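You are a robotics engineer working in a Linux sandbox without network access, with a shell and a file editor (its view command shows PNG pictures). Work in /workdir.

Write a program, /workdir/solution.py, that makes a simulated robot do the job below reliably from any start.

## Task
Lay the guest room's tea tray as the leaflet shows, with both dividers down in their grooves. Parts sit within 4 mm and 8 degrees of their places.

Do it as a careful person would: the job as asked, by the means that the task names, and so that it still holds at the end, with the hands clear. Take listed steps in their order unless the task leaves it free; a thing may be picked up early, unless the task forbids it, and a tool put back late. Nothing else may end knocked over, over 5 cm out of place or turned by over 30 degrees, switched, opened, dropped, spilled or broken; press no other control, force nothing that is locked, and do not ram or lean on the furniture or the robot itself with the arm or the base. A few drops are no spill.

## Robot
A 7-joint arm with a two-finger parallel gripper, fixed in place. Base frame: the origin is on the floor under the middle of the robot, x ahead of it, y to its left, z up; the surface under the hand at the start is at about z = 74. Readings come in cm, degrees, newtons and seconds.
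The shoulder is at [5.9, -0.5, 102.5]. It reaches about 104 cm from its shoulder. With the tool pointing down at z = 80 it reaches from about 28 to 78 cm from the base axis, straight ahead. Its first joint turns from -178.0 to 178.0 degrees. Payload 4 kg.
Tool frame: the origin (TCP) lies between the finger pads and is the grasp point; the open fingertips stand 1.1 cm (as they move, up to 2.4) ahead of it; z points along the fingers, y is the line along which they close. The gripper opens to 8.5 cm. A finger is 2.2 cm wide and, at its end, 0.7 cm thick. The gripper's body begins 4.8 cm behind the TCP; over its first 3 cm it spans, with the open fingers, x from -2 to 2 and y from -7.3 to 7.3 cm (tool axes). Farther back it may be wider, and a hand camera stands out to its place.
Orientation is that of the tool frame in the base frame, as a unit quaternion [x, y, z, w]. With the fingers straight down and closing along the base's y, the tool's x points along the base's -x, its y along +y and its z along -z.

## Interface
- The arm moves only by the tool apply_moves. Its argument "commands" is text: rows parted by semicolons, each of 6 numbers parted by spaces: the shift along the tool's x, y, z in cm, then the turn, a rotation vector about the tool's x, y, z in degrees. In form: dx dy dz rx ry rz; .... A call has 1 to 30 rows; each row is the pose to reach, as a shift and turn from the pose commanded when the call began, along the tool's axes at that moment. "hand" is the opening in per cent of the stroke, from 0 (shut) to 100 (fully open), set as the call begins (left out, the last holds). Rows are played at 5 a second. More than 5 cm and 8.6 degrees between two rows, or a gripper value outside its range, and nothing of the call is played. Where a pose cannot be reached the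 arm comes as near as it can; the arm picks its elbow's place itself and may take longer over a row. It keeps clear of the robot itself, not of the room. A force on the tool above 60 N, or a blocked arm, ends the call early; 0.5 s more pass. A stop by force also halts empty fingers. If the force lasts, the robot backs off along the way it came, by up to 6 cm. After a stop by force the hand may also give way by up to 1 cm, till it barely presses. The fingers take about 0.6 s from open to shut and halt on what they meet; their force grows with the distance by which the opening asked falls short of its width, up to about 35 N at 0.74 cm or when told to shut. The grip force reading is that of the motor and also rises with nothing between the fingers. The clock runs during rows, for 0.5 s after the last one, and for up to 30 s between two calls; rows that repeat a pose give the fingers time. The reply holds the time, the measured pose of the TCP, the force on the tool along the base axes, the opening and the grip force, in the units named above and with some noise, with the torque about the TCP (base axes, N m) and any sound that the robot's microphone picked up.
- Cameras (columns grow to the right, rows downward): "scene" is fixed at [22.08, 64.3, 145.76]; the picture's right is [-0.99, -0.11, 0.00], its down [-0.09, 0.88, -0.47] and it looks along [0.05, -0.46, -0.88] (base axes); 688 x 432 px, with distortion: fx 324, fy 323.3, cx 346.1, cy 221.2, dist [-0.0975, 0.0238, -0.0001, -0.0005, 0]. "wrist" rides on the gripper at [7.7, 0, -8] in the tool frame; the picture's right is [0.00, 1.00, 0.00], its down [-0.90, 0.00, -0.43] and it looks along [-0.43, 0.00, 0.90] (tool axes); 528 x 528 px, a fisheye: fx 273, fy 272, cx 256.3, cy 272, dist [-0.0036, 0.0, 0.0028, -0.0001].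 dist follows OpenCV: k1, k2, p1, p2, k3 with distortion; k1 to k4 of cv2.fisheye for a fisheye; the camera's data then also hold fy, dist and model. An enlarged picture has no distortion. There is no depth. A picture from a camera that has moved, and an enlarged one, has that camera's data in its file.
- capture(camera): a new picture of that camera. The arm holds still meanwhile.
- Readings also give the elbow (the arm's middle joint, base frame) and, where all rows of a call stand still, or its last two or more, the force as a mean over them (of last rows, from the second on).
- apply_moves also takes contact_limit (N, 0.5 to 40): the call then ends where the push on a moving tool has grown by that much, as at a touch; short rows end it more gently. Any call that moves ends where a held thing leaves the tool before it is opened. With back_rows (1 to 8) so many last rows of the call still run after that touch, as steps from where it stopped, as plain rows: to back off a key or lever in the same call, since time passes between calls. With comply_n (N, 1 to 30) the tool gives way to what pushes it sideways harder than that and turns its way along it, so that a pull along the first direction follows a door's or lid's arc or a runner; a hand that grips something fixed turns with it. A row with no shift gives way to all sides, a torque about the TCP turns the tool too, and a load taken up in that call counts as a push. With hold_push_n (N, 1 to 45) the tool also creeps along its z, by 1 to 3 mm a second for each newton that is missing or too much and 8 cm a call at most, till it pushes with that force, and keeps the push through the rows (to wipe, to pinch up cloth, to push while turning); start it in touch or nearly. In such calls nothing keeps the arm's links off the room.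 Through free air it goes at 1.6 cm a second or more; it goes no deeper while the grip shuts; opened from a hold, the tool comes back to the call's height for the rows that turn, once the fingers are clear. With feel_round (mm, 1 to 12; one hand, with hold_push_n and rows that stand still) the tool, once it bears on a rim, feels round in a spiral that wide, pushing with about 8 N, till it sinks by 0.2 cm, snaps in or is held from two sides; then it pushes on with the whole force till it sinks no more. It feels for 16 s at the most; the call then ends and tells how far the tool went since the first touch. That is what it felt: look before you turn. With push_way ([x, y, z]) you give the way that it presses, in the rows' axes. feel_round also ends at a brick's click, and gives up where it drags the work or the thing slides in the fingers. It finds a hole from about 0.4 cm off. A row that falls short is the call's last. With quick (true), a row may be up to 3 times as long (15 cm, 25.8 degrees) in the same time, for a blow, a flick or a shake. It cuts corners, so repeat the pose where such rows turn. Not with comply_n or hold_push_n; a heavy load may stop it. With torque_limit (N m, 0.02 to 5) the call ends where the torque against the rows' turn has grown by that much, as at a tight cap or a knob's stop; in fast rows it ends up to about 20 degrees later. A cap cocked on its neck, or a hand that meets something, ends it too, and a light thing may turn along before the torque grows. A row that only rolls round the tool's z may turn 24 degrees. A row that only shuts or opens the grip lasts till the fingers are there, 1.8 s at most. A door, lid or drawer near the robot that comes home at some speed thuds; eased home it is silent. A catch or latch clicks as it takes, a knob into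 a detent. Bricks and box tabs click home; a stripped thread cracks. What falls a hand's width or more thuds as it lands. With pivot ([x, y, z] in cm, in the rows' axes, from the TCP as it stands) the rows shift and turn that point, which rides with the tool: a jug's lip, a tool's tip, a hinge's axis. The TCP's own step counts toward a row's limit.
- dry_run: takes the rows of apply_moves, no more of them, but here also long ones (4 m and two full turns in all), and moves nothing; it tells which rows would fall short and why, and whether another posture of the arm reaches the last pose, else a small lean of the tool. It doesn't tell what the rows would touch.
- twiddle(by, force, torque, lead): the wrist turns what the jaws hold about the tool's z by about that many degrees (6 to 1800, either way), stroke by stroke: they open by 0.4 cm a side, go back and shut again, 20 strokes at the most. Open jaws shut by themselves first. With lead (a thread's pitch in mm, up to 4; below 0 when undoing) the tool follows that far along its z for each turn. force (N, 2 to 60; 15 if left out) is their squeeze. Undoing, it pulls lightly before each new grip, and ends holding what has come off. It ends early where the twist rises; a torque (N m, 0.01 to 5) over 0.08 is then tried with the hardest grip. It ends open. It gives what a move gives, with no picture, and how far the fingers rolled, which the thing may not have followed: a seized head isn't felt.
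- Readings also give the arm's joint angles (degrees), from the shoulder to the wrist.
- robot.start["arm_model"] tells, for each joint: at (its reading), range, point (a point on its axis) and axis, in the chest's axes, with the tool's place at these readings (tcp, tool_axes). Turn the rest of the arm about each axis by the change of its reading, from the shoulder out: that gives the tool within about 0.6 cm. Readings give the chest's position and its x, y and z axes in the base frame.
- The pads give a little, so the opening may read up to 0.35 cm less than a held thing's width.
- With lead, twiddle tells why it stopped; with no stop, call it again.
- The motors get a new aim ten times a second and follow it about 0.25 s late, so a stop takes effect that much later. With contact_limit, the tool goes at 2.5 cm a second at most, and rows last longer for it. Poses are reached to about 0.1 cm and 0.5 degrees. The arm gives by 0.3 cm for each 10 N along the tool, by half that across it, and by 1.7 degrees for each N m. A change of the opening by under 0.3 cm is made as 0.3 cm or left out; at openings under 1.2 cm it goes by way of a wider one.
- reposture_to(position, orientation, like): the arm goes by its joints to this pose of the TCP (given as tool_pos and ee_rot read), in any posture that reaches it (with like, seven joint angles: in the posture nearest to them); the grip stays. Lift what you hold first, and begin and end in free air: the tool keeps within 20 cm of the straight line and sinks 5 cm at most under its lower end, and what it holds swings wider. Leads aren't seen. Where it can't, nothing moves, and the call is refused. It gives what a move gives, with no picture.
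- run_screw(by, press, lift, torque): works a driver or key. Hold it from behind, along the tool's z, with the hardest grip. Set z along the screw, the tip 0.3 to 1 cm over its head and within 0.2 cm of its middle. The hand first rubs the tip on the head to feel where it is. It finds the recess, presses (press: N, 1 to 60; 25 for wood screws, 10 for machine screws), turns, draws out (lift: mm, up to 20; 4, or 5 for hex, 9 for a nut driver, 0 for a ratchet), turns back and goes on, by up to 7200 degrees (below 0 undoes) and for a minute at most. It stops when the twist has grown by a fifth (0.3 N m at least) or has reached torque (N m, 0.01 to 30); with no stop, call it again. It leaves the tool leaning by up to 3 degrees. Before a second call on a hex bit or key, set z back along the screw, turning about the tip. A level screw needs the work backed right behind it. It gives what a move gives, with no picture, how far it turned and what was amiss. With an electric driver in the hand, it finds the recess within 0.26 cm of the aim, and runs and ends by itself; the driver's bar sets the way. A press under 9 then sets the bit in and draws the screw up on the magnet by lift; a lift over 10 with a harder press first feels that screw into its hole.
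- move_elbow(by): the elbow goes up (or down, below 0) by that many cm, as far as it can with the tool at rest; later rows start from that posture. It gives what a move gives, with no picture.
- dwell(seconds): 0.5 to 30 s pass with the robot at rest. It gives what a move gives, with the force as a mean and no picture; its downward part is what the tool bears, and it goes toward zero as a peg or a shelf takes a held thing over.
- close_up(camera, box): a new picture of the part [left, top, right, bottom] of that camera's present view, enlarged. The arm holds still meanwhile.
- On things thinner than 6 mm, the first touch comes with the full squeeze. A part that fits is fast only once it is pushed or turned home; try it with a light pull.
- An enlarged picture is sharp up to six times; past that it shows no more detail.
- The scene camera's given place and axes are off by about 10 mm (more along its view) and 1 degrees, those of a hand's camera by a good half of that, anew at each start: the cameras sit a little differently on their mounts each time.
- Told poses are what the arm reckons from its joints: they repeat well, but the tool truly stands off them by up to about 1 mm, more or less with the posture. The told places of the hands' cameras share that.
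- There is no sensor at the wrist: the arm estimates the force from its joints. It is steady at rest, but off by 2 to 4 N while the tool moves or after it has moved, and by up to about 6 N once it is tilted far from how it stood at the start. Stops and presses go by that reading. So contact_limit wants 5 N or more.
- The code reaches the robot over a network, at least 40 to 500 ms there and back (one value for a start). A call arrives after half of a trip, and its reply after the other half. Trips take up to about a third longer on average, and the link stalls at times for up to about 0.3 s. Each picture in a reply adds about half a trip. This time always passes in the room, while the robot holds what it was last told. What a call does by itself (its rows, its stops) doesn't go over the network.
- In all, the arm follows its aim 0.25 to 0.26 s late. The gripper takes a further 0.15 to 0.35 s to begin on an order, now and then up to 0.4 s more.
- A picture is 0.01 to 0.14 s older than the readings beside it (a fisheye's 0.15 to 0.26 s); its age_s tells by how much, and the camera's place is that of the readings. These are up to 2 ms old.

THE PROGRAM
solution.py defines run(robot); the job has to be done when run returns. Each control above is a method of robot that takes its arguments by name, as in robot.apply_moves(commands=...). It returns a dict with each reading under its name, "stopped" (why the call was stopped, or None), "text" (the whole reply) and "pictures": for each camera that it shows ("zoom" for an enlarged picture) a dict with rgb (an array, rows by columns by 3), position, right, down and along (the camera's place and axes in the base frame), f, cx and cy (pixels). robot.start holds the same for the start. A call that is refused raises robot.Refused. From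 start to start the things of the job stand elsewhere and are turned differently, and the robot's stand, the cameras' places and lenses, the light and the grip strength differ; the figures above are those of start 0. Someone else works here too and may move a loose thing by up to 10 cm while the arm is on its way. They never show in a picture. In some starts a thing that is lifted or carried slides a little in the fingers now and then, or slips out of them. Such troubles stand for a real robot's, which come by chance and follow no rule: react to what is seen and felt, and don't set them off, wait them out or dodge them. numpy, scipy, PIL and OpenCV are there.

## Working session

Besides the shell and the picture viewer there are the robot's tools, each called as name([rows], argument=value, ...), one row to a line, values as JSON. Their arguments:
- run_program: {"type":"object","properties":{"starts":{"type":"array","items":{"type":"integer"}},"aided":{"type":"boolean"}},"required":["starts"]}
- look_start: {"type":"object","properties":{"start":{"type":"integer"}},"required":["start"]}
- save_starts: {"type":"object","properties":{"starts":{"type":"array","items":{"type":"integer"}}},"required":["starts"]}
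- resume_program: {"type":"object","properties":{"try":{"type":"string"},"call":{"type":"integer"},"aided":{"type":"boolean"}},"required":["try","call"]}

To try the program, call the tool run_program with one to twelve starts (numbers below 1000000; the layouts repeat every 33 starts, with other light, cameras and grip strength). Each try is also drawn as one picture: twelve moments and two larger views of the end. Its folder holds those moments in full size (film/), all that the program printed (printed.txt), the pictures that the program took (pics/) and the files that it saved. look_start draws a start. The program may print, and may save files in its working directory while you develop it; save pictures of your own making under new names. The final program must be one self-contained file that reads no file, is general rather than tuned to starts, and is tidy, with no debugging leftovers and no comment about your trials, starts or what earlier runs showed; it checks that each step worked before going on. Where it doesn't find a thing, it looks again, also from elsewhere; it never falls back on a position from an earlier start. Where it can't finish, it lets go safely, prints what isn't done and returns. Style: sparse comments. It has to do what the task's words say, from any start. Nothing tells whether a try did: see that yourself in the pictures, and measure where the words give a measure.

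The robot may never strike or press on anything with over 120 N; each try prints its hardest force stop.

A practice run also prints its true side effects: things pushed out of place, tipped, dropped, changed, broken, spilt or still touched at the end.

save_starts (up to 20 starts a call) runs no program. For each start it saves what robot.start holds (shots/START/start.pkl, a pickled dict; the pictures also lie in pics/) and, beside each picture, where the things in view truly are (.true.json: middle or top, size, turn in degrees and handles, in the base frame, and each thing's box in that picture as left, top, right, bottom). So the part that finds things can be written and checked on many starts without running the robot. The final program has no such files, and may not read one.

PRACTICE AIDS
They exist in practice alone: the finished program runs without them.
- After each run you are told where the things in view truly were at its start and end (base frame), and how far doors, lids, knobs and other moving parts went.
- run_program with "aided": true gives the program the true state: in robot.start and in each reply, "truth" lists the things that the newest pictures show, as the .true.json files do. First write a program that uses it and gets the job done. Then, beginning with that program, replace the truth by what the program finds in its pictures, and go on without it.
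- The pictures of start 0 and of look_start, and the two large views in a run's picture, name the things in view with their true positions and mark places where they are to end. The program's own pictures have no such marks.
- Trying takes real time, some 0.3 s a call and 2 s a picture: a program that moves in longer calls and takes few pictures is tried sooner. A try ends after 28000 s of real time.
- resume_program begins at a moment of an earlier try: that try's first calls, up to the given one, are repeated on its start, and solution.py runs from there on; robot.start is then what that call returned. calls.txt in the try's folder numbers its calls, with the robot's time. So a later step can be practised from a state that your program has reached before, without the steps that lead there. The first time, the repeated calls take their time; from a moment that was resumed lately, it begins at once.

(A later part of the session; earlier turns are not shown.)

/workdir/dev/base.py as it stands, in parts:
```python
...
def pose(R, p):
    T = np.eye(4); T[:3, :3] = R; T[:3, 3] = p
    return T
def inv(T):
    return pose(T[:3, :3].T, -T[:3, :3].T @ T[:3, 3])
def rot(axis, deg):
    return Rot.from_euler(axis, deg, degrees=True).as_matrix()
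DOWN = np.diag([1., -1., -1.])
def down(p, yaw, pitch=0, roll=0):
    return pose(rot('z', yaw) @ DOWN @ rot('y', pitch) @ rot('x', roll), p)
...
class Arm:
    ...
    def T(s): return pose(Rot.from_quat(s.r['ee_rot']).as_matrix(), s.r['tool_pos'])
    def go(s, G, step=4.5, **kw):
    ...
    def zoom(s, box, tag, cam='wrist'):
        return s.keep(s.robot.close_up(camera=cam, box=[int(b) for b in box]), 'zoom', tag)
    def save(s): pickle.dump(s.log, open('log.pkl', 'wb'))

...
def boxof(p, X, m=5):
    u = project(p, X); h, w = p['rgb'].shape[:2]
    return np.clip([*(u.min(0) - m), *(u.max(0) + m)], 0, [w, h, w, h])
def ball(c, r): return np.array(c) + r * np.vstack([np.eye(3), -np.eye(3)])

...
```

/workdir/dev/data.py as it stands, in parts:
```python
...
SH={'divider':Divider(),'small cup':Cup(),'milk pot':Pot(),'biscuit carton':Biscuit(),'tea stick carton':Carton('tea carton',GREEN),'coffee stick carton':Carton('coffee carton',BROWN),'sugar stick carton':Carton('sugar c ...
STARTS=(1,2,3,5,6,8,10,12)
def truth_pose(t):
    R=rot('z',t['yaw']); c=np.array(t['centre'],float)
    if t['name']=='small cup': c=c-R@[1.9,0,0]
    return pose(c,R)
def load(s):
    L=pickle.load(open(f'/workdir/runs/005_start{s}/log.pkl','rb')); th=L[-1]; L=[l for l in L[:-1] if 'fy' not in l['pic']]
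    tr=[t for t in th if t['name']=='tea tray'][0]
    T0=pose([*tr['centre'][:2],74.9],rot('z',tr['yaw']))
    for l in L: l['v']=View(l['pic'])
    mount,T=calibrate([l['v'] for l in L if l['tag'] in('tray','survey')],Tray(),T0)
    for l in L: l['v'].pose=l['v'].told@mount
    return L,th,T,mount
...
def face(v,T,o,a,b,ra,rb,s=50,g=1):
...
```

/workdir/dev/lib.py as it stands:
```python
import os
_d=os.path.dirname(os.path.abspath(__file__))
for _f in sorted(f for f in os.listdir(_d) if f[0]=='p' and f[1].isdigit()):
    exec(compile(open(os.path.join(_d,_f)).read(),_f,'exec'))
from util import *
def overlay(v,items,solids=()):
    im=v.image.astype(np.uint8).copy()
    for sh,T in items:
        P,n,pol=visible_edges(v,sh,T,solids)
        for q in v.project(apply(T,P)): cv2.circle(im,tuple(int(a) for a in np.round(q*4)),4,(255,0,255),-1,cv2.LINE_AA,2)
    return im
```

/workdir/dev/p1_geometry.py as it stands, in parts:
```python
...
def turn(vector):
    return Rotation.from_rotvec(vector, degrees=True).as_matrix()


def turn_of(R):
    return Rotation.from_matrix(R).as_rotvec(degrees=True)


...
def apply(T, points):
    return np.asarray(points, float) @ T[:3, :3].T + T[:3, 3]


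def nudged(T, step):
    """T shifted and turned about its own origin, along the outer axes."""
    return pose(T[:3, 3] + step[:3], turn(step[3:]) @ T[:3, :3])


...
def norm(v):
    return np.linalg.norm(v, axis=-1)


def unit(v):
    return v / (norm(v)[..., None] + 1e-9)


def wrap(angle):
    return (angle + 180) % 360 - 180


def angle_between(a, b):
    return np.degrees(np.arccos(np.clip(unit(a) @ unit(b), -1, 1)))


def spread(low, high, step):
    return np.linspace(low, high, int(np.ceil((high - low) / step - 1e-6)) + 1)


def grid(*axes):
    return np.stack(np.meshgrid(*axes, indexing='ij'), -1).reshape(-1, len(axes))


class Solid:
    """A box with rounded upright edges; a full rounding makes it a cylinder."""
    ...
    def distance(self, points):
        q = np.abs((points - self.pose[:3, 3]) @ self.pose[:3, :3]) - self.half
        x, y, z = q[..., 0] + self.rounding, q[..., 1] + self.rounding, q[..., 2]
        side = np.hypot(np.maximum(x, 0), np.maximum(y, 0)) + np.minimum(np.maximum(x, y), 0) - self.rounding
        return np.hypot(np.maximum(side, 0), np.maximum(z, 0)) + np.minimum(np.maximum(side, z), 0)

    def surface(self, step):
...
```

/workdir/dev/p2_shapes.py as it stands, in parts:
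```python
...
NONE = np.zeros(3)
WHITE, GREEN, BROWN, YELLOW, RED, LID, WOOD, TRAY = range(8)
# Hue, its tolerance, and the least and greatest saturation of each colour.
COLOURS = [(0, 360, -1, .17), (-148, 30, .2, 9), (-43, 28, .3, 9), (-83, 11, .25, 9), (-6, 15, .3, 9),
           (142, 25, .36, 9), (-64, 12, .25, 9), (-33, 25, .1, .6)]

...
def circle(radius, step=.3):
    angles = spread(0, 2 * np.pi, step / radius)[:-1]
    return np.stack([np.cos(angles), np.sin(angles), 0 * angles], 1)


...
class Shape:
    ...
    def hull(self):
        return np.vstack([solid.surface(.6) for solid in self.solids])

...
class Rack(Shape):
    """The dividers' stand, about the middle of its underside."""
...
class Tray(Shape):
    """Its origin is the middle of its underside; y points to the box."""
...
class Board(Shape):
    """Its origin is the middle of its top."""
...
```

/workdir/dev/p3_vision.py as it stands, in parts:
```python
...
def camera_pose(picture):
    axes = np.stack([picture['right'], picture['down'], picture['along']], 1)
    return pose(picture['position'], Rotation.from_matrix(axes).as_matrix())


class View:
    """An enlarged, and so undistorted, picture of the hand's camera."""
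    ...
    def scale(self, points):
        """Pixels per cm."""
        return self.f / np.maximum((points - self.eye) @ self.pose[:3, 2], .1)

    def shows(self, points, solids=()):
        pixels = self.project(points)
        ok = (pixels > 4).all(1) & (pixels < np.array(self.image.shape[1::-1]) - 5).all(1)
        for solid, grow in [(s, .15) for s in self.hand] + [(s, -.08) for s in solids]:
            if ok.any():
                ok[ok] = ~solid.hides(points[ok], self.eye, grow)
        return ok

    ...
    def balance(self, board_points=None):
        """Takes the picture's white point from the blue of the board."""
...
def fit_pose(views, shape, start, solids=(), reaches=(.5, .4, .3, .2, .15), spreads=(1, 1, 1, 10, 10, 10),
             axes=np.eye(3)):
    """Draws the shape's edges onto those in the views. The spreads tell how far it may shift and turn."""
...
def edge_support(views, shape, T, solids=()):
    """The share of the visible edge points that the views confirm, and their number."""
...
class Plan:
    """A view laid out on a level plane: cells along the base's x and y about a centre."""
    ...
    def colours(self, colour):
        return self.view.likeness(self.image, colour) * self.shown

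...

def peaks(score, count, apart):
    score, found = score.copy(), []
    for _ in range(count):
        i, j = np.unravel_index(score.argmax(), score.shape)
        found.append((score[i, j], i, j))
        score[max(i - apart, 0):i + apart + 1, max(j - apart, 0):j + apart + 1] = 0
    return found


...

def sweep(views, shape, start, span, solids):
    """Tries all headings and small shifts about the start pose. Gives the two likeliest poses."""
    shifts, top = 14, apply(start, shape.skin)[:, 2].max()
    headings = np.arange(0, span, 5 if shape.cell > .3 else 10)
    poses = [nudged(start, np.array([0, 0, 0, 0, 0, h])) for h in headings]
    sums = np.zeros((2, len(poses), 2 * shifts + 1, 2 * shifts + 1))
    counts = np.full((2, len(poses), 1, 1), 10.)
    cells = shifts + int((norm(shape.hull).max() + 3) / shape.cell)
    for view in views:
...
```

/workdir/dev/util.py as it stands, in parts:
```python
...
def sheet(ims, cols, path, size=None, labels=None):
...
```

View /tmp/a.png

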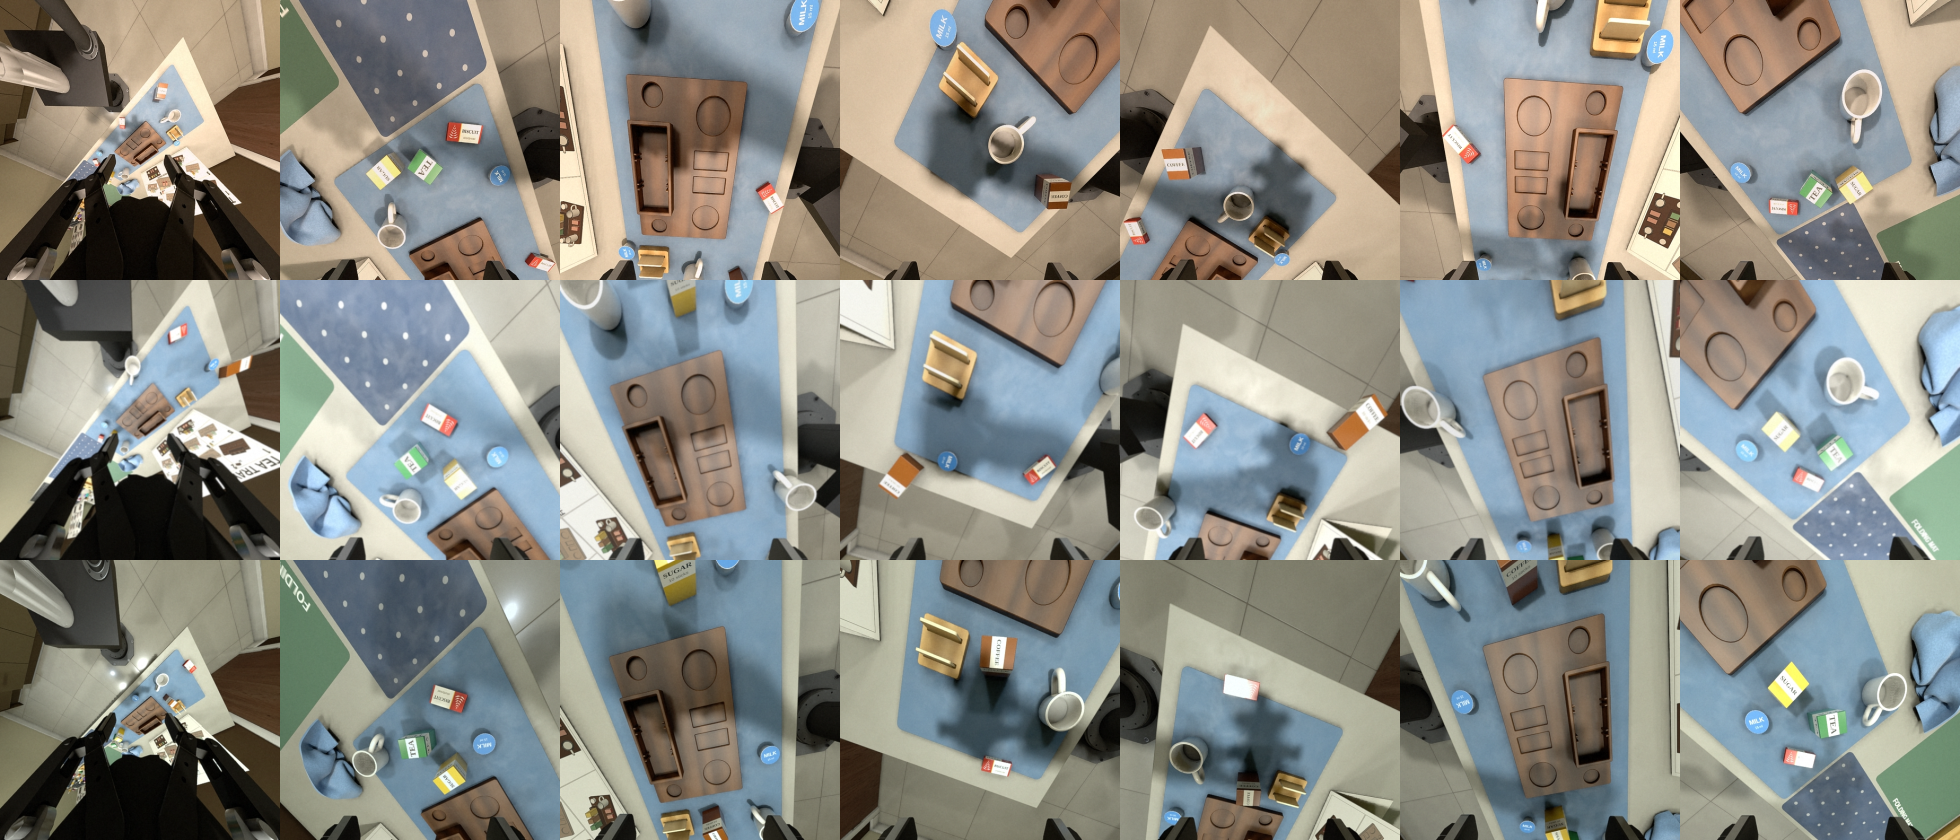

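```bash
cd /workdir; python3 - <<'E'
import json,pickle,numpy as np
for s in range(16):
    st=pickle.load(open(f'shots/{s}/start.pkl','rb'))
    th={}
    for c in('scene','wrist'):
        for t in json.load(open(f'shots/{s}/pics/000_{c}.true.json'))['things']: th[(t['name'],tuple(t['centre']))]=t
    tr=[t for t in th.values() if t['name']=='tea tray']
    print(s,st['tool_pos'],st['ee_rot'],tr[0]['centre'] if tr else None,tr[0]['yaw'] if tr else None,len(th), np.round(st['pictures']['scene']['position']))
print(st.keys()); print(st['arm_model']); print(st['text'])
E
```

```text
0 [41.51, 16.91, 104.23] [0.0, 1.0, 0.0, 0.002] [37.5, 34.6, 77.4] -45.0 13 [ 22.  64. 146.]
1 [25.18, 38.47, 105.96] [0.0, 1.0, 0.0, 0.0] [41.0, 38.2, 77.4] -45.0 13 [ 22.  64. 130.]
2 [34.03, 30.85, 103.98] [0.0, 1.0, 0.0, 0.0] [41.0, 31.1, 77.4] -45.0 14 [ 22.  64. 130.]
3 [3.54, 45.86, 104.02] [0.001, 1.0, 0.0, 0.0] None None 11 [ 22.  64. 130.]
4 [45.98, 2.52, 105.02] [0.003, 1.0, 0.003, -0.001] [44.5, 27.6, 77.4] -45.0 13 [  6.  50. 146.]
5 [44.35, 25.47, 104.29] [0.0, 1.0, 0.001, 0.0] [51.6, 27.6, 77.4] -45.0 14 [ 40. -64. 131.]
6 [24.36, 39.02, 102.73] [0.0, 1.0, 0.0, 0.0] [48.1, 31.1, 77.4] -45.0 13 [ 23.  65. 130.]
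7 [41.92, 18.86, 108.26] [0.0, 1.0, -0.001, 0.001] [44.5, 41.7, 77.4] -45.0 13 [ 40.  50. 146.]
8 [14.1, 43.75, 103.37] [-0.001, 1.0, 0.0, 0.0] None None 11 [ 22.  64. 146.]
9 [38.34, 30.6, 100.48] [0.0, 1.0, 0.001, 0.001] [55.2, 38.2, 77.4] -45.0 13 [ 23.  65. 146.]
10 [33.4, 31.64, 104.77] [0.0, 1.0, 0.001, 0.0] [58.7, 34.6, 77.4] -45.0 13 [ 22.  64. 130.]
11 [36.54, 27.95, 108.93] [0.0, 1.0, 0.0, 0.0] [44.5, 34.6, 77.4] -45.0 13 [  6.  65. 130.]
12 [45.45, 25.85, 104.04] [0.0, 1.0, 0.0, 0.0] [48.1, 45.3, 77.4] -45.0 13 [ 22.  64. 146.]
13 [43.15, 5.86, 106.46] [0.001, 1.0, 0.0, 0.0] [51.6, 34.6, 77.4] -45.0 13 [ 23.  50. 146.]
14 [45.82, 4.16, 108.24] [0.0, 1.0, 0.0, 0.0] [44.5, 34.6, 77.4] -45.0 12 [ 23.  64. 146.]
15 [47.49, 3.58, 105.99] [0.0, 1.0, 0.0, 0.0] [51.6, 27.6, 77.4] -45.0 13 [ 23.  64. 146.]
dict_keys(['stopped', 'text', 'time', 'tool_pos', 'ee_rot', 'ft_force', 'torque', 'opening', 'gripper_force', 'joint angles', 'elbow', 'chest position', 'chest axes', 'pictures', 'arm_model'])
{'at': [-34.21, 24.54, -58.84, 85.03, 21.0, 82.25, 154.83], 'range': [[-175.0, 175.0], [-126.0, 126.0], [-175.0, 175.0], [2.0, 145.0], [-175.0, 175.0], [-117.0, 117.0], [-175.0, 175.0]], 'point': [[6.0, 0.0, -12.84], [5.7, -0.44, 0.0], [12.56, -5.88, 19.14], [19.56, -10.24, 38.5], [38.03, -0.91, 35.91], [47.52, 3.56, 34.48], [47.51, 3.58, 17.74]], 'axis': [[0.0, 0.0, 1.0], [0.5623, 0.827, 0.0], [-0.3434, 0.2335, -0.9097], [-0.3529, 0.8655, 0.3554], [-0.8969, -0.4212, 0.1352], [-0.425, 0.9052, 0.0003], [0.0005, -0.0001, 1.0]], 'slides': [False, False, False, False, False, False, False], 'tcp': [47.5, 3.58, 3.53], 'tool_axes': [[-1.0, 0.0003, 0.0005], [0.0003, 1.0, 0.0001], [-0.0005, 0.0001, -1.0]]}
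time: 0.0
tool_pos: [47.49, 3.58, 105.99]
ee_rot: [0.0, 1.0, 0.0, 0.0]
ft_force: [0.0, 0.0, 0.0]
torque: [0.0, 0.0, 0.0]
opening: 8.51
gripper_force: 0.1
joint angles: [-34.2, 24.5, -58.8, 85.0, 21.0, 82.3, 154.8]
elbow: [19.6, -10.2, 140.99]
chest position: [0.0, -0.01, 102.5]
chest axes: [[1.0, 0.0, 0.0], [0.0, 1.0, 0.0], [0.0, 0.0, 1.0]]
```

```bash
cd /workdir; cat > dev/e4.py <<'E'
def run(robot):
    a = Arm(robot)
    sc = robot.start['pictures']['scene']
    c, al, dn, rt = (np.array(sc[k]) for k in ('position', 'along', 'down', 'right'))
    p = c + 42 * al + 10 * dn
    z = dn / np.linalg.norm(dn); al = al - z * (al @ z); al /= np.linalg.norm(al)
    a.go(down([35, 35, 112], 45))
    def shot(tag):
        m = a.T[:3, 3] - 12 * a.T[:3, 2]
        a.zoom(boxof(sc, ball(m, 18), 0), tag, 'scene'); a.log[-1]['w'] = a.r['opening']
    def hand(h):
        a.r = robot.apply_moves(commands='0 0 0 0 0 0', hand=h); print(h, a.r['opening'], a.r['gripper_force'], a.r['time'])
    G = pose(np.stack([-al, np.cross(z, -al), z], 1), p)
    a.go(G); print(a.r['text']); print(G[:3, 3])
    for h in (100, 55, 15):
        hand(h); shot('front')
        a.zoom([56, 100, 456, 500], 'wrist'); a.log[-1]['w'] = a.r['opening']
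    G = G @ pose(rot('z', 90), [0, 0, 0]); a.go(G); shot('side'); hand(100); shot('side')
    for h in (90, 80, 70, 60, 50, 40, 30, 20, 10, 5, 0, 20, 40, 60, 80, 78, 76, 75): hand(h)
    print(robot.dry_run(commands='0 0 60 0 0 0'))
    print(robot.dry_run(commands='0 0 1 0 0 0'))
    a.save()
E
cat dev/base.py dev/e4.py > solution.py
```

```text
(no output)
```

run_program(starts=[0])

```text
start 0: the program ran to its end; ended at 49 s after 35 calls; force stops 0; side effects: none; picture: runs/006_start0/film.png
truly, at the start (base frame, cm): divider middle [25.6, 57.1, 78.0], turned -45.0 degrees; small cup middle [16.9, 47.0, 78.1], turned 130.0 degrees; milk pot middle [30.0, 62.4, 76.2], turned -114.0 degrees; biscuit carton middle [18.1, 63.8, 75.8], turned 60.0 degrees; divider middle [28.1, 54.6, 78.0], turned -45.0 degrees; small cup middle [60.5, 22.0, 78.1], turned -75.0 degrees; milk pot middle [43.9, 8.4, 76.2], turned 64.0 degrees; biscuit carton middle [52.0, 4.0, 75.8], turned 94.0 degrees; tea stick carton middle [57.2, 9.1, 79.3], turned 23.0 degrees; coffee stick carton middle [12.2, 57.5, 79.3], turned -50.0 degrees; sugar stick carton middle [54.2, 16.5, 79.3], turned 57.0 degrees; tea tray middle [37.5, 34.6, 77.4], turned -45.0 degrees; blue work board middle [35.7, 32.9, 75.4], turned -45.0 degrees
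truly, at the end (base frame, cm): divider middle [25.6, 57.1, 78.0], turned -45.0 degrees; small cup middle [16.9, 47.0, 78.1], turned 130.0 degrees; milk pot middle [30.0, 62.4, 76.2], turned -114.0 degrees; biscuit carton middle [18.1, 63.8, 75.8], turned 60.0 degrees; divider middle [28.1, 54.6, 78.0], turned -45.0 degrees; small cup middle [60.5, 22.0, 78.1], turned -75.0 degrees; milk pot middle [43.9, 8.4, 76.2], turned 64.0 degrees; biscuit carton middle [52.0, 4.0, 75.8], turned 94.0 degrees; tea stick carton middle [57.2, 9.1, 79.3], turned 23.0 degrees; coffee stick carton middle [12.2, 57.5, 79.3], turned -50.0 degrees; sugar stick carton middle [54.2, 16.5, 79.3], turned 57.0 degrees; tea tray middle [37.5, 34.6, 77.4], turned -45.0 degrees; blue work board middle [35.7, 32.9, 75.4], turned -45.0 degrees; tea tray leaflet middle [60.0, 55.2, 87.3], turned -41.0 degrees
time: 8.3
tool_pos: [23.22, 53.63, 104.01]
ee_rot: [0.572, 0.637, 0.345, -0.385]
ft_force: [0.6, 1.1, -0.5]
torque: [-0.18, 0.05, -0.25]
opening: 8.51
gripper_force: 0.1
joint angles: [2.9, 41.1, -75.2, 120.5, -13.3, -8.1, 57.7]
elbow: [33.18, 0.41, 134.61]
joints allow a turn about the tool's z of: [330.0, -210.0]
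chest position: [0.0, -0.01, 102.48]
chest axes: [[1.0, 0.0, 0.0], [0.0, 1.0, 0.0], [0.0, 0.0, 1.0]]
[ 23.208   53.6362 103.9384]
100 8.51 0.0 9.3
55 4.72 0.0 11.7
15 1.31 0.1 14.0
100 8.51 0.0 23.3
90 7.71 0.1 25.2
80 6.8 0.1 26.4
70 6.0 0.0 27.9
60 5.12 0.1 29.3
50 4.19 0.1 30.7
40 3.39 0.1 32.1
30 2.53 0.0 33.4
20 1.73 0.0 34.8
10 0.83 0.0 36.2
5 0.51 0.1 38.1
0 0.0 26.8 39.5
20 1.68 0.0 40.9
40 3.39 0.1 42.3
60 5.09 0.0 43.7
80 6.8 0.0 45.1
78 6.8 0.1 46.1
76 6.48 0.0 47.6
75 6.48 0.0 48.6
{'stopped': None, 'text': 'would fall short: row 1 (row 1: joint 4 at its end (1 is at the shoulder); short by 8.7 cm and 0.0 degrees; no clear posture reaches the last pose from here)', 'would fall short': 'row 1 (row 1: joint 4 at its end (1 is at the shoulder); short by 8.7 cm and 0.0 degrees; no clear posture reaches the last pose from here)', 'pictures': {}}
{'stopped': None, 'text': 'every row is in reach', 'every row is in reach': '', 'pictures': {}}
```

```bash
cd /workdir; cat > /tmp/h.py <<'E'
import sys; sys.path.insert(0,'/workdir/dev')
from data import *
L=pickle.load(open('/workdir/runs/006_start0/log.pkl','rb'))
ims=[]
for l in L:
    if l['tag']=='wrist': continue
    v=View(l['pic']); T=l['T']
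    a=[0,1,0] if l['tag']=='front' else [1,0,0]
    im=face(v,T,[0,0,0],a,[0,0,-1],(-12,12),(-4,30),s=22,g=2)
    ims.append(np.clip(255*(im/255.)**.55,0,255))
sheet([ims[0],ims[2],ims[4]],3,'/tmp/a.png')
E
python3 /tmp/h.py
```

```text
(no output)
```

View /tmp/a.png

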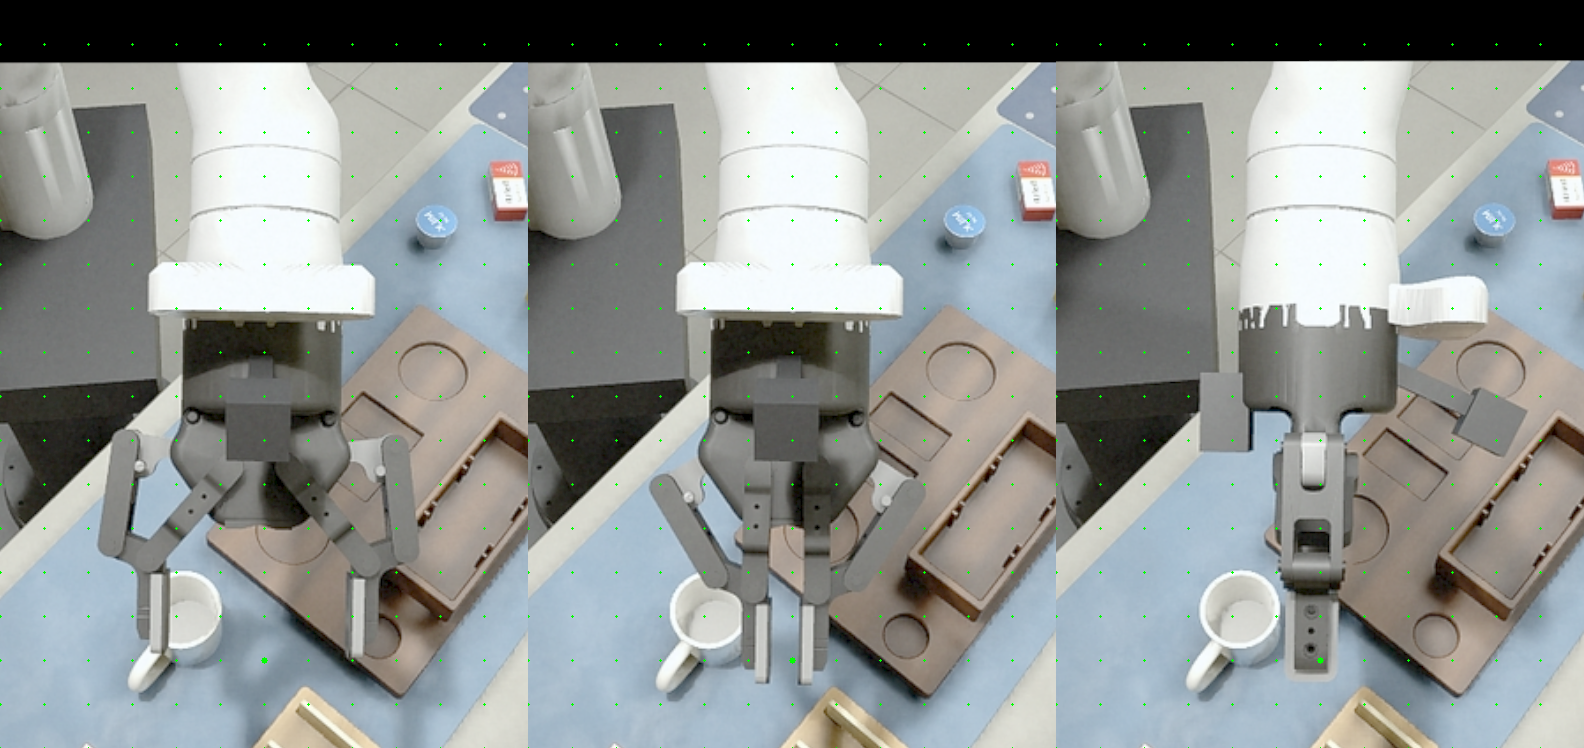

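```bash
cd /workdir; cat > dev/p4_arm.py <<'E'


# ---------------------------------------------------------------- the arm

OPEN = 8.5
UPPER_ARM, FOREARM, WRIST_TO_TCP = 42.1, 31.4, 31.
REACH = 72.3
HOUSINGS = [Solid((0, 0, -23), (8, 8, 26.4), 4), Solid((8.1, 0, -9.5), (3.4, 2.8, 3.2)),
            Solid((-4, 0, -10), (2.4, 4, 3.7)), Solid((5.7, 0, -14.8), (4.6, 9.2, 2.8))]


class Trouble(Exception):
    """A step did not work; the part has to be looked for and tried again."""


def tip_ahead(opening):
    return np.sqrt(5.715 ** 2 - (opening / 2 - .49) ** 2) - 3.25


def finger_solids(opening):
    def link(a, b, width):
        way = np.subtract(b, a)
        return Solid((0, *np.add(a, b) / 2), (width, 1.3, norm(way) + 1), R=rot('x', -np.degrees(np.arctan2(*way))))

    half, tip = opening / 2, tip_ahead(opening)
    finger = [Solid((0, half + .375, tip - 1.9), (2.2, .75, 3.8)), Solid((0, half + .65, tip - 2.3), (1.5, 1.3, 3.4)),
              Solid((0, half + 1.55, tip - 5), (2.8, 3.1, 2)),
              link((5.5 + .17 * half, -7 - .4 * half), (half + 2.5, tip - 5.1), 2.8),
              link((1.3, -7.7), (half + .8, tip - 4.7), 3.9)]
    return finger + [s.at(pose(R=rot('z', 180))) for s in finger] + [Solid((0, 0, -7.4), (4, 7, 5.2))]


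@functools.lru_cache(None)
def hand_points(opening):
    return np.vstack([s.surface(1.1) for s in finger_solids(opening)[:2] + finger_solids(opening)[5:7]]
                     + [s.surface(2) for s in finger_solids(opening) + HOUSINGS[1:]] + [HOUSINGS[0].surface(3.5)])
E
cat > /tmp/h.py <<'E'
import sys; sys.path.insert(0,'/workdir/dev')
from data import *
L=pickle.load(open('/workdir/runs/006_start0/log.pkl','rb'))
ims=[]
for l in L:
    if l['tag']!='wrist': continue
    v=View(l['pic'],[s.at(l['T']) for s in finger_solids(l['w'])])
    u=grid(np.arange(528.),np.arange(528.))[:,::-1]
    P=apply(v.pose,np.c_[(u-v.centre)/v.f,np.ones(len(u))]*30)
    m=v.shows(P).reshape(528,528).astype(np.uint8)
    im=(255*(v.image/255)**.6).astype(np.uint8); im[cv2.morphologyEx(m,cv2.MORPH_GRADIENT,np.ones((2,2)))>0]=(255,0,255)
    ims.append(im)
sheet(ims,3,'/tmp/a.png'); print(len(hand_points(5)), tip_ahead(8.5), tip_ahead(0),tip_ahead(3.8))
E
python3 /tmp/h.py
```

```text
646 1.05390810775509 2.4439551280283203 2.2883323302236027
```

View /tmp/a.png

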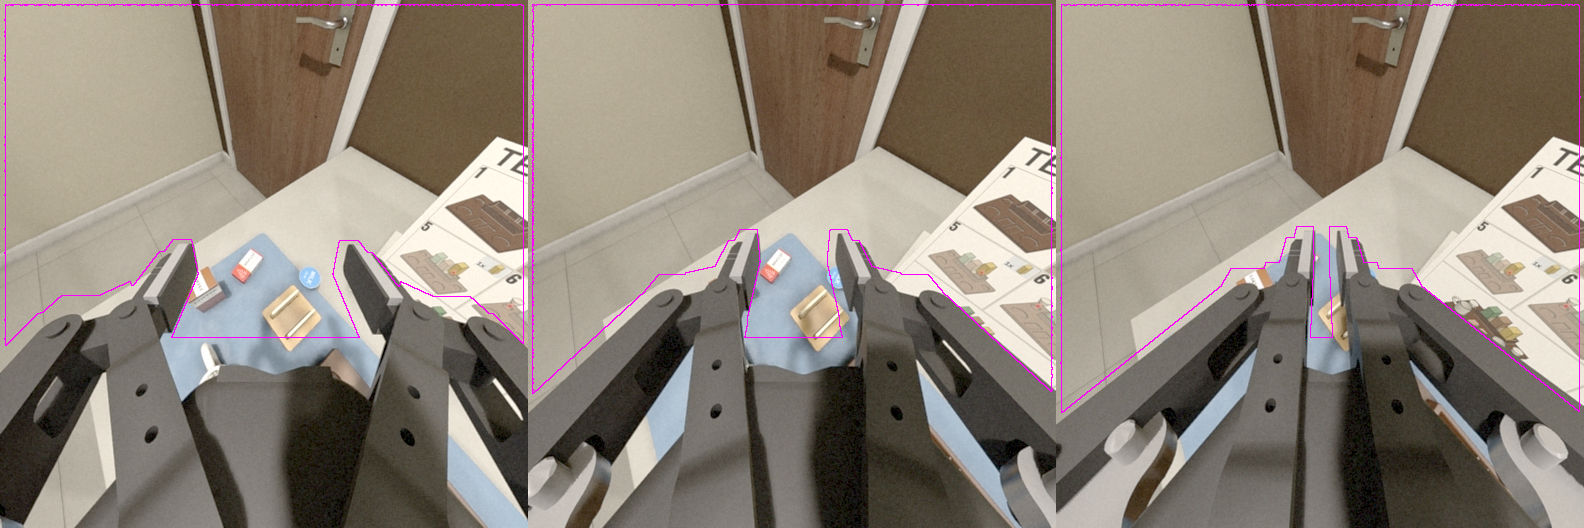

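```bash
cd /workdir; df -h /workdir | tail -1; du -sh runs; ls runs/006_start0 runs/006_start0/pics | head -40; cat runs/006_start0/pics/001_zoom.json; head -5 runs/006_start0/calls.txt; cat > /tmp/h.py <<'E'
import sys; sys.path.insert(0,'/workdir/dev')
from data import *
L,th,T,m=load(3)
V=[l['v'] for l in L if l['tag'] in('tray',)]
ims=[]
def best(o,n):
    sc=[]
    for v in V:
        e=apply(inv(T),v.eye)-o
        sc.append((unit(e)@n)*v.scale(apply(T,o))*v.shows(apply(T,[o]))[0]*(unit(e)@n<.55))
    return V[int(np.argmax(sc))]
for name,c,hx,hy in [('box',(0,5.8),7.6,2.9),('cup',(9.8,-4.8),2.95,2.95),('pot',(12.4,5.8),1.67,1.67),('bis',(2.4,-5),1.65,3.25)]:
    for n in ([1,0,0],[-1,0,0],[0,1,0],[0,-1,0]):
        n=np.array(n,float); o=np.array([*c,0])-n*[hx,hy,0]
        v=best(o+UP,n); im=face(v,T,o,np.cross(UP,n),UP,(-1.5,1.5),(-.6,2.2),s=90,g=.5); ims.append(np.clip(im*1.5,0,255))
sheet(ims,4,'/tmp/a.png')
E
python3 /tmp/h.py
```

```text
/dev/vda        252G  1.8G   80G   3% /
374M	runs
runs/006_start0:
calls.txt
film
film.png
log.pkl
pics
printed.txt
solution.py

runs/006_start0/pics:
000_scene.json
000_scene.png
000_wrist.json
000_wrist.png
005_zoom.json
005_zoom.png
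006_zoom.json
006_zoom.png
008_zoom.json
008_zoom.png
009_zoom.json
009_zoom.png
012_zoom.json
012_zoom.png
013_zoom.json
013_zoom.png
016_zoom.json
016_zoom.png
018_zoom.json
018_zoom.png
1 4.3 s apply_moves
2 8.3 s apply_moves
3 9.3 s apply_moves
4 9.6 s close_up
5 10.1 s close_upcat: runs/006_start0/pics/001_zoom.json: No such file or directory
```

View /tmp/a.png

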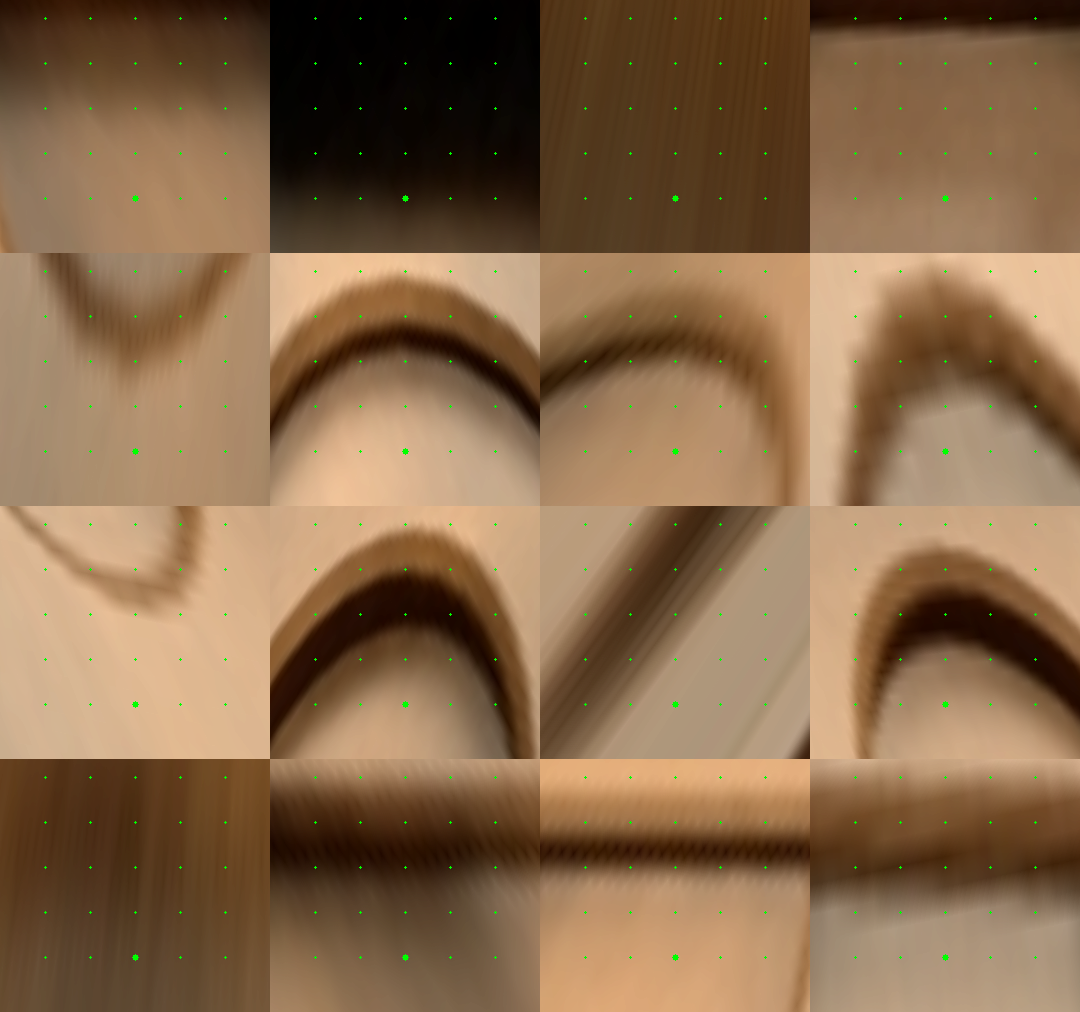

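```bash
cd /workdir; cat >> dev/p4_arm.py <<'E'


def heading_and_lean(T):
    """Splits a tool's orientation into a heading about the upright and a lean that follows it."""
    z, w = Rotation.from_matrix(T[:3, :3] @ DOWN).as_quat()[2:]
    heading = 2 * np.degrees(np.arctan2(z, w))
    return heading, turn_of(T[:3, :3] @ DOWN @ rot('z', -heading))


def backed(T, distance):
    return T @ pose(-distance * UP)


class Arm:
    def __init__(self, robot):
        self.robot, self.reading = robot, robot.start
        joints = robot.start['arm_model']['point']
        self.shoulder = np.array([*joints[0][:2], joints[1][2]]) + robot.start['chest position']
        self.lens = robot.start['pictures']['wrist']
        self.camera = inv(self.pose) @ camera_pose(self.lens)
        self.mount = pose()

    @property
    def pose(self):
        return pose(self.reading['tool_pos'], Rotation.from_quat(self.reading['ee_rot']).as_matrix())

    @property
    def opening(self):
        return self.reading['opening']

    @property
    def squeezes(self):
        return self.reading['gripper_force'] > 3 and self.opening > .05

    def bearing(self, point):
        return np.degrees(np.arctan2(*(point - self.shoulder)[1::-1]))

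    def wrist(self, T):
        return T[:3, 3] - WRIST_TO_TCP * T[:3, 2]

    def twist(self, T):
        """About what the last joint reads at this pose."""
        return wrap(heading_and_lean(T)[0] - self.bearing(self.wrist(T)))

    def reaches(self, T, limit=REACH):
        way = self.wrist(T) - self.shoulder
        span = norm(way)
        if not 28 < span < limit or norm(way[:2]) < 18:
            return False
        slope = np.arcsin(way[2] / span) - np.arccos((span ** 2 + FOREARM ** 2 - UPPER_ARM ** 2) / (2 * span * FOREARM))
        return angle_between(np.r_[unit(way[:2]) * np.cos(slope), np.sin(slope)], T[:3, 2]) < 112

    def eased(self, T, limit=REACH):
        """The pose, leaned about the TCP as far as it takes to reach it."""
        way = (T[:3, 3] - self.shoulder) * [1, 1, 0]
        axis = np.cross(unit(way), UP) * np.sign(norm(way) - 45)
        leaned = (nudged(T, np.r_[NONE, angle * axis]) for angle in range(60))
        return next((G for G in leaned if self.reaches(G, limit)), T)

    def way_to(self, goal, pace=4.4):
        """Poses on the straight line to the goal, turning the way that the last joint allows."""
        here = self.pose
        (first, lean), (_, last_lean) = heading_and_lean(here), heading_and_lean(goal)
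        wound = self.bearing(self.wrist(here)) + self.reading['joint angles'][6]
        first, last = wound + wrap(first - wound), self.bearing(self.wrist(goal)) + self.twist(goal)
        turning = np.hypot(last - first, norm(last_lean - lean)) + min(abs(last - first), norm(last_lean - lean)) / 2
        count = int(max(norm(goal[:3, 3] - here[:3, 3]) / pace, turning / min(8, 3 * pace))) + 1
        return [pose(here[:3, 3] + t * (goal[:3, 3] - here[:3, 3]),
                     turn(lean + t * (last_lean - lean)) @ rot('z', first + t * (last - first)) @ DOWN)
                for t in np.arange(1, count + 1) / count]

    def follow(self, poses, pace=4.5, **options):
        """Moves through the poses by at most pace a row. Gives why the arm stopped early, if it did."""
        dense = [self.pose]
        for goal in poses:
            last = dense[-1]
            step = np.r_[goal[:3, 3] - last[:3, 3], turn_of(goal[:3, :3] @ last[:3, :3].T)]
            count = int(max(norm(step[:3]) / pace, norm(step[3:]) / 8.1)) + 1
            dense += [nudged(last, step * k / count) for k in range(1, count + 1)]
        dense = dense[1:]
        while dense:
            rows = [inv(self.pose) @ T for T in dense[:29]]
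            text = '; '.join(' '.join(f'{v:.3f}' for v in (*T[:3, 3], *turn_of(T[:3, :3]))) for T in rows + rows[-1:])
            try:
                self.reading = self.robot.apply_moves(commands=text, **options)
            except self.robot.Refused as refusal:
                raise Trouble(f'a move was refused: {refusal}')
            if self.reading['stopped']:
                return self.reading['stopped']
            dense = dense[29:]
        return None

    def move(self, poses, pace=4.5, **options):
        stopped = self.follow(poses, pace, **options)
        if stopped or norm(self.pose[:3, 3] - poses[-1][:3, 3]) > .6:
            raise Trouble(f'the arm stopped short: {stopped or "out of reach"}')

    def grip(self, opening):
        hand = float(np.clip(100 * opening / OPEN, 0, 100))
        self.reading = self.robot.apply_moves(commands='0 0 0 0 0 0', hand=round(hand, 1))

    def look(self, centre, radius):
        """An enlarged picture of what lies within the radius of a point."""
        seen = apply(inv(self.pose @ self.camera @ self.mount), centre)
        pixel = self.lens['f'] * np.arctan2(norm(seen[:2]), seen[2]) * unit(seen[:2]) + [self.lens['cx'], self.lens['cy']]
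        half = max(self.lens['f'] * np.arctan(radius / norm(seen)), 44)
        size = np.array(self.lens['rgb'].shape[1::-1])
        pixel = np.clip(pixel, half, size - half)
        reply = self.robot.close_up(camera='wrist', box=[int(v) for v in (*(pixel - half), *(pixel + half))])
        view = View(reply['pictures']['zoom'], [s.at(self.pose) for s in finger_solids(self.opening)])
        view.pose = view.told @ self.mount
        return view
E
python3 - <<'E'
import re
s=open('/workdir/dev/p3_vision.py').read()
a=s.index('def peaks('); b=s.index('def sweep(')
s=s[:a]+'''def smooth(layer, cells):
    return cv2.GaussianBlur(layer.astype(np.float32), (0, 0), cells)


def peaks(score, points, count, apart):
    """The points of the highest scores, no two of them close together."""
    found = []
    while len(found) < count and score.max() > .01:
        found.append(points[np.unravel_index(score.argmax(), score.shape)])
        score = score * (norm(points - found[-1]) > apart)
    return found


def tray_hints(view, centre):
    """Places where the tray's colour shows amid the board's."""
    plan = Plan(view, centre, 75, .8)
    return peaks(smooth(plan.colours(TRAY), 7) * smooth(plan.colours(BLUE), 16), plan.points, 2, 10)


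def hints(views, shape, centre, radius, likely, count):
    """Places about the centre where a patch of the shape's colour shows, or for a cup its rim."""
    cell = .3
    height = 6.4 if shape.colour == WHITE else min(.7 * shape.size[2], 4.5)
    plans = [Plan(view, centre + height * UP, int(radius / cell), cell) for view in views]
    seen = np.maximum(sum(plan.shown for plan in plans), 1)
    disc = cv2.getStructuringElement(cv2.MORPH_ELLIPSE, (31, 31))
    patches = 0
    for plan in plans:
        colour = smooth(plan.colours(shape.colour), 1.5)
        patches += (colour - cv2.dilate(cv2.morphologyEx(colour, cv2.MORPH_OPEN, disc), disc[::3, ::3])).clip(0)
    score = smooth(patches / seen, 5)
    if shape.colour == WHITE:
        edges, out = sum(plan.edges() for plan in plans) / seen, circle(2.75)
        bins = np.round(np.arctan2(out[:, 1], out[:, 0]) * 8 / np.pi).astype(int) % 8
        score = .25 * score + np.mean([np.roll(edges[b], -np.round(o[:2] * 2.8 / cell).astype(int), (0, 1))
                                       for b, o in zip(bins, out)], 0)
    elif WHITE in shape.paint:
        score *= .5 + smooth(sum(plan.colours(WHITE) for plan in plans) / seen, 5)
    return peaks(score * likely(plans[0].points), plans[0].points, count, 3.5)


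'''+s[b:]
open('/workdir/dev/p3_vision.py','w').write(s)
s=open('/workdir/dev/p2_shapes.py').read()
s=s.replace("WHITE, GREEN, BROWN, YELLOW, RED, LID, WOOD, TRAY = range(8)","WHITE, GREEN, BROWN, YELLOW, RED, LID, WOOD, TRAY, BLUE = range(9)")
s=s.replace("(-83, 11, .25, 9)","(-85, 13, .16, 9)").replace("(-33, 25, .1, .6)]","(-33, 25, .1, .6), (135, 30, .12, 9)]")
open('/workdir/dev/p2_shapes.py','w').write(s)
E
cat > /tmp/t.py <<'E'
import sys,time; sys.path.insert(0,'/workdir/dev')
from data import *
def rest(sh,R,xy,z): return pose([*xy[:2],z-(sh.hull@R.T)[:,2].min()],R)
for s in STARTS:
    L,th,T,m=load(s)
    print('start',s,end=' ')
    v=View(L[0]['pic'],[x.at(L[0]['T']) for x in finger_solids(8.5)]); v.balance(); tr=Tray(); t0=time.time()
    for h in tray_hints(v,np.array([35,30,74.9])):
        sc,P=sweep([v],tr,pose([*h[:2],74.9]),360,[])[0]
        P=fit_pose([v],tr,P,reaches=(1.5,1.2,1,.7,.5,.4),spreads=(2,2,2,1,1,5))
        print('   tray %.2f'%sc,(P[:3,3]-T[:3,3]).round(1),turn_of(P[:3,:3])[2].round(),'%.2f %d'%edge_support([v],tr,P),end=';')
    print(' t %.1f'%(time.time()-t0))
    V=[l['v'] for l in L if l['tag']=='survey'][:3]; sol=[x.at(T) for x in tr.solids]
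    B=apply(T,grid(spread(-38,38,1.5),spread(-18.5,13.5,1.5),[0.]))
    for v in V: v.balance(B[v.shows(B,sol)])
    bd=Board().solids[0].at(T@pose((0,-2.5,0))); rk=Rack().solids[0].at(T@pose((-22.5,7.5,0)))
    def likely(P):
        P=P*[1,1,0]+[0,0,74.8]
        return np.clip(1-bd.distance(P)/14,0,1)*np.where(np.minimum(sol[0].distance(P),rk.distance(P))<1.5,.3,1)
    o=[]
    for name,sh in list(SH.items())[1:]:
        tp=[truth_pose(t) for t in th if t['name']==name]
        H=hints(V,sh,apply(T,[0,-2.5,0]),52,likely,6)
        o.append(name[:4]+' '+' '.join('%.1f'%d if d<4 else '-' for d in [min(norm(h[:2]-q[:2,3]) for q in tp) for h in H]))
    print('     ',' | '.join(o))
E
python3 /tmp/t.py
```

```text
start 1    tray 0.40 [-21.2  57.5  -1.4] -135.0 0.27 618;   tray 0.37 [-24.2  49.    1.9] 102.0 0.24 535; t 0.4
      smal 0.3 0.5 - - - - | milk 0.9 1.5 2.2 3.2 3.3 2.7 | bisc 1.4 1.5 - - - 3.4 | tea  0.4 - 3.4 - - 3.8 | coff 2.0 - - - 2.9 - | suga 1.0 - 2.6 - - -
start 2    tray 0.45 [-18.5  56.9   0.4] 42.0 0.29 302;   tray 0.36 [-18.9  57.4   0.3] 44.0 0.31 297; t 0.3
      smal 0.5 0.6 - - - - | milk 0.7 1.4 3.9 2.9 2.2 3.1 | bisc 1.8 1.6 1.8 - - - | tea  0.6 3.8 - - - 3.0 | coff 1.1 - 3.9 - - - | suga 0.5 3.1 3.7 - 3.2 -
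start 3    tray 0.46 [-39.6  54.7   0.3] 98.0 0.23 606;   tray 0.47 [-28.6  48.8   1.7] -119.0 0.21 607; t 0.4
      smal 0.4 0.4 - - - - | milk 1.0 0.2 3.2 3.2 2.6 3.7 | bisc 1.4 2.2 2.1 2.3 - - | tea  0.8 2.8 - - - - | coff 2.4 1.3 - - - - | suga 1.1 2.8 - - - -
start 5    tray 0.44 [-18.2  56.9   1.3] 48.0 0.22 286;   tray 0.38 [-18.2  57.    1.3] 48.0 0.22 285; t 0.3
      smal 0.5 0.4 3.3 - - - | milk 1.5 0.4 2.4 3.0 - - | bisc 1.2 1.4 - - 3.9 - | tea  0.7 - - - - - | coff - 2.6 - 1.7 - - | suga 2.6 1.6 - - 3.5 -
start 6    tray 0.50 [-14.6  64.2   0.8] -115.0 0.20 590;   tray 0.47 [-18.1  56.9   0.2] -115.0 0.19 603; t 0.4
      smal 0.3 0.7 - - - - | milk 0.3 0.5 3.9 3.7 - 3.3 | bisc 1.8 1.6 1.8 3.3 - 4.0 | tea  0.8 - 3.5 - - 3.7 | coff 0.6 - - - - - | suga 1.4 2.2 - - - -
start 8    tray 0.45 [-41.4  63.3   0.7] 86.0 0.42 575;   tray 0.44 [-27.7  53.6  -0.3] -125.0 0.36 609; t 0.4
      smal 0.5 0.5 - - - - | milk 0.7 0.3 - 3.0 - 3.2 | bisc 1.4 2.2 2.3 2.3 - 3.9 | tea  0.1 3.6 - 3.6 3.7 3.5 | coff 2.5 3.1 - - - - | suga 0.4 3.6 - 3.4 3.2 -
start 10    tray 0.44 [-26.9  50.7   0.3] 41.0 0.27 585;   tray 0.44 [-30.6  49.8   0.8] 88.0 0.27 498; t 0.4
      smal 0.5 0.4 - - - - | milk 1.7 0.2 1.8 2.8 - 3.3 | bisc 1.9 1.5 - 3.6 2.1 1.9 | tea  0.7 3.7 3.3 - 3.9 - | coff 1.5 - - - 2.1 - | suga 0.4 3.5 4.0 3.3 3.3 3.8
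start 12    tray 0.46 [-0.2 -0.5 -0.1] -44.0 0.70 597;   tray 0.55 [-0.2 -0.5 -0. ] -44.0 0.70 597; t 0.4
      smal 0.3 0.5 - - - - | milk 0.5 0.1 3.8 3.1 - 3.5 | bisc 2.2 1.6 2.4 1.9 - 4.0 | tea  1.1 - 3.3 2.5 - - | coff - - 1.6 - - 3.2 | suga 0.8 - 2.7 3.7 - 3.2
```

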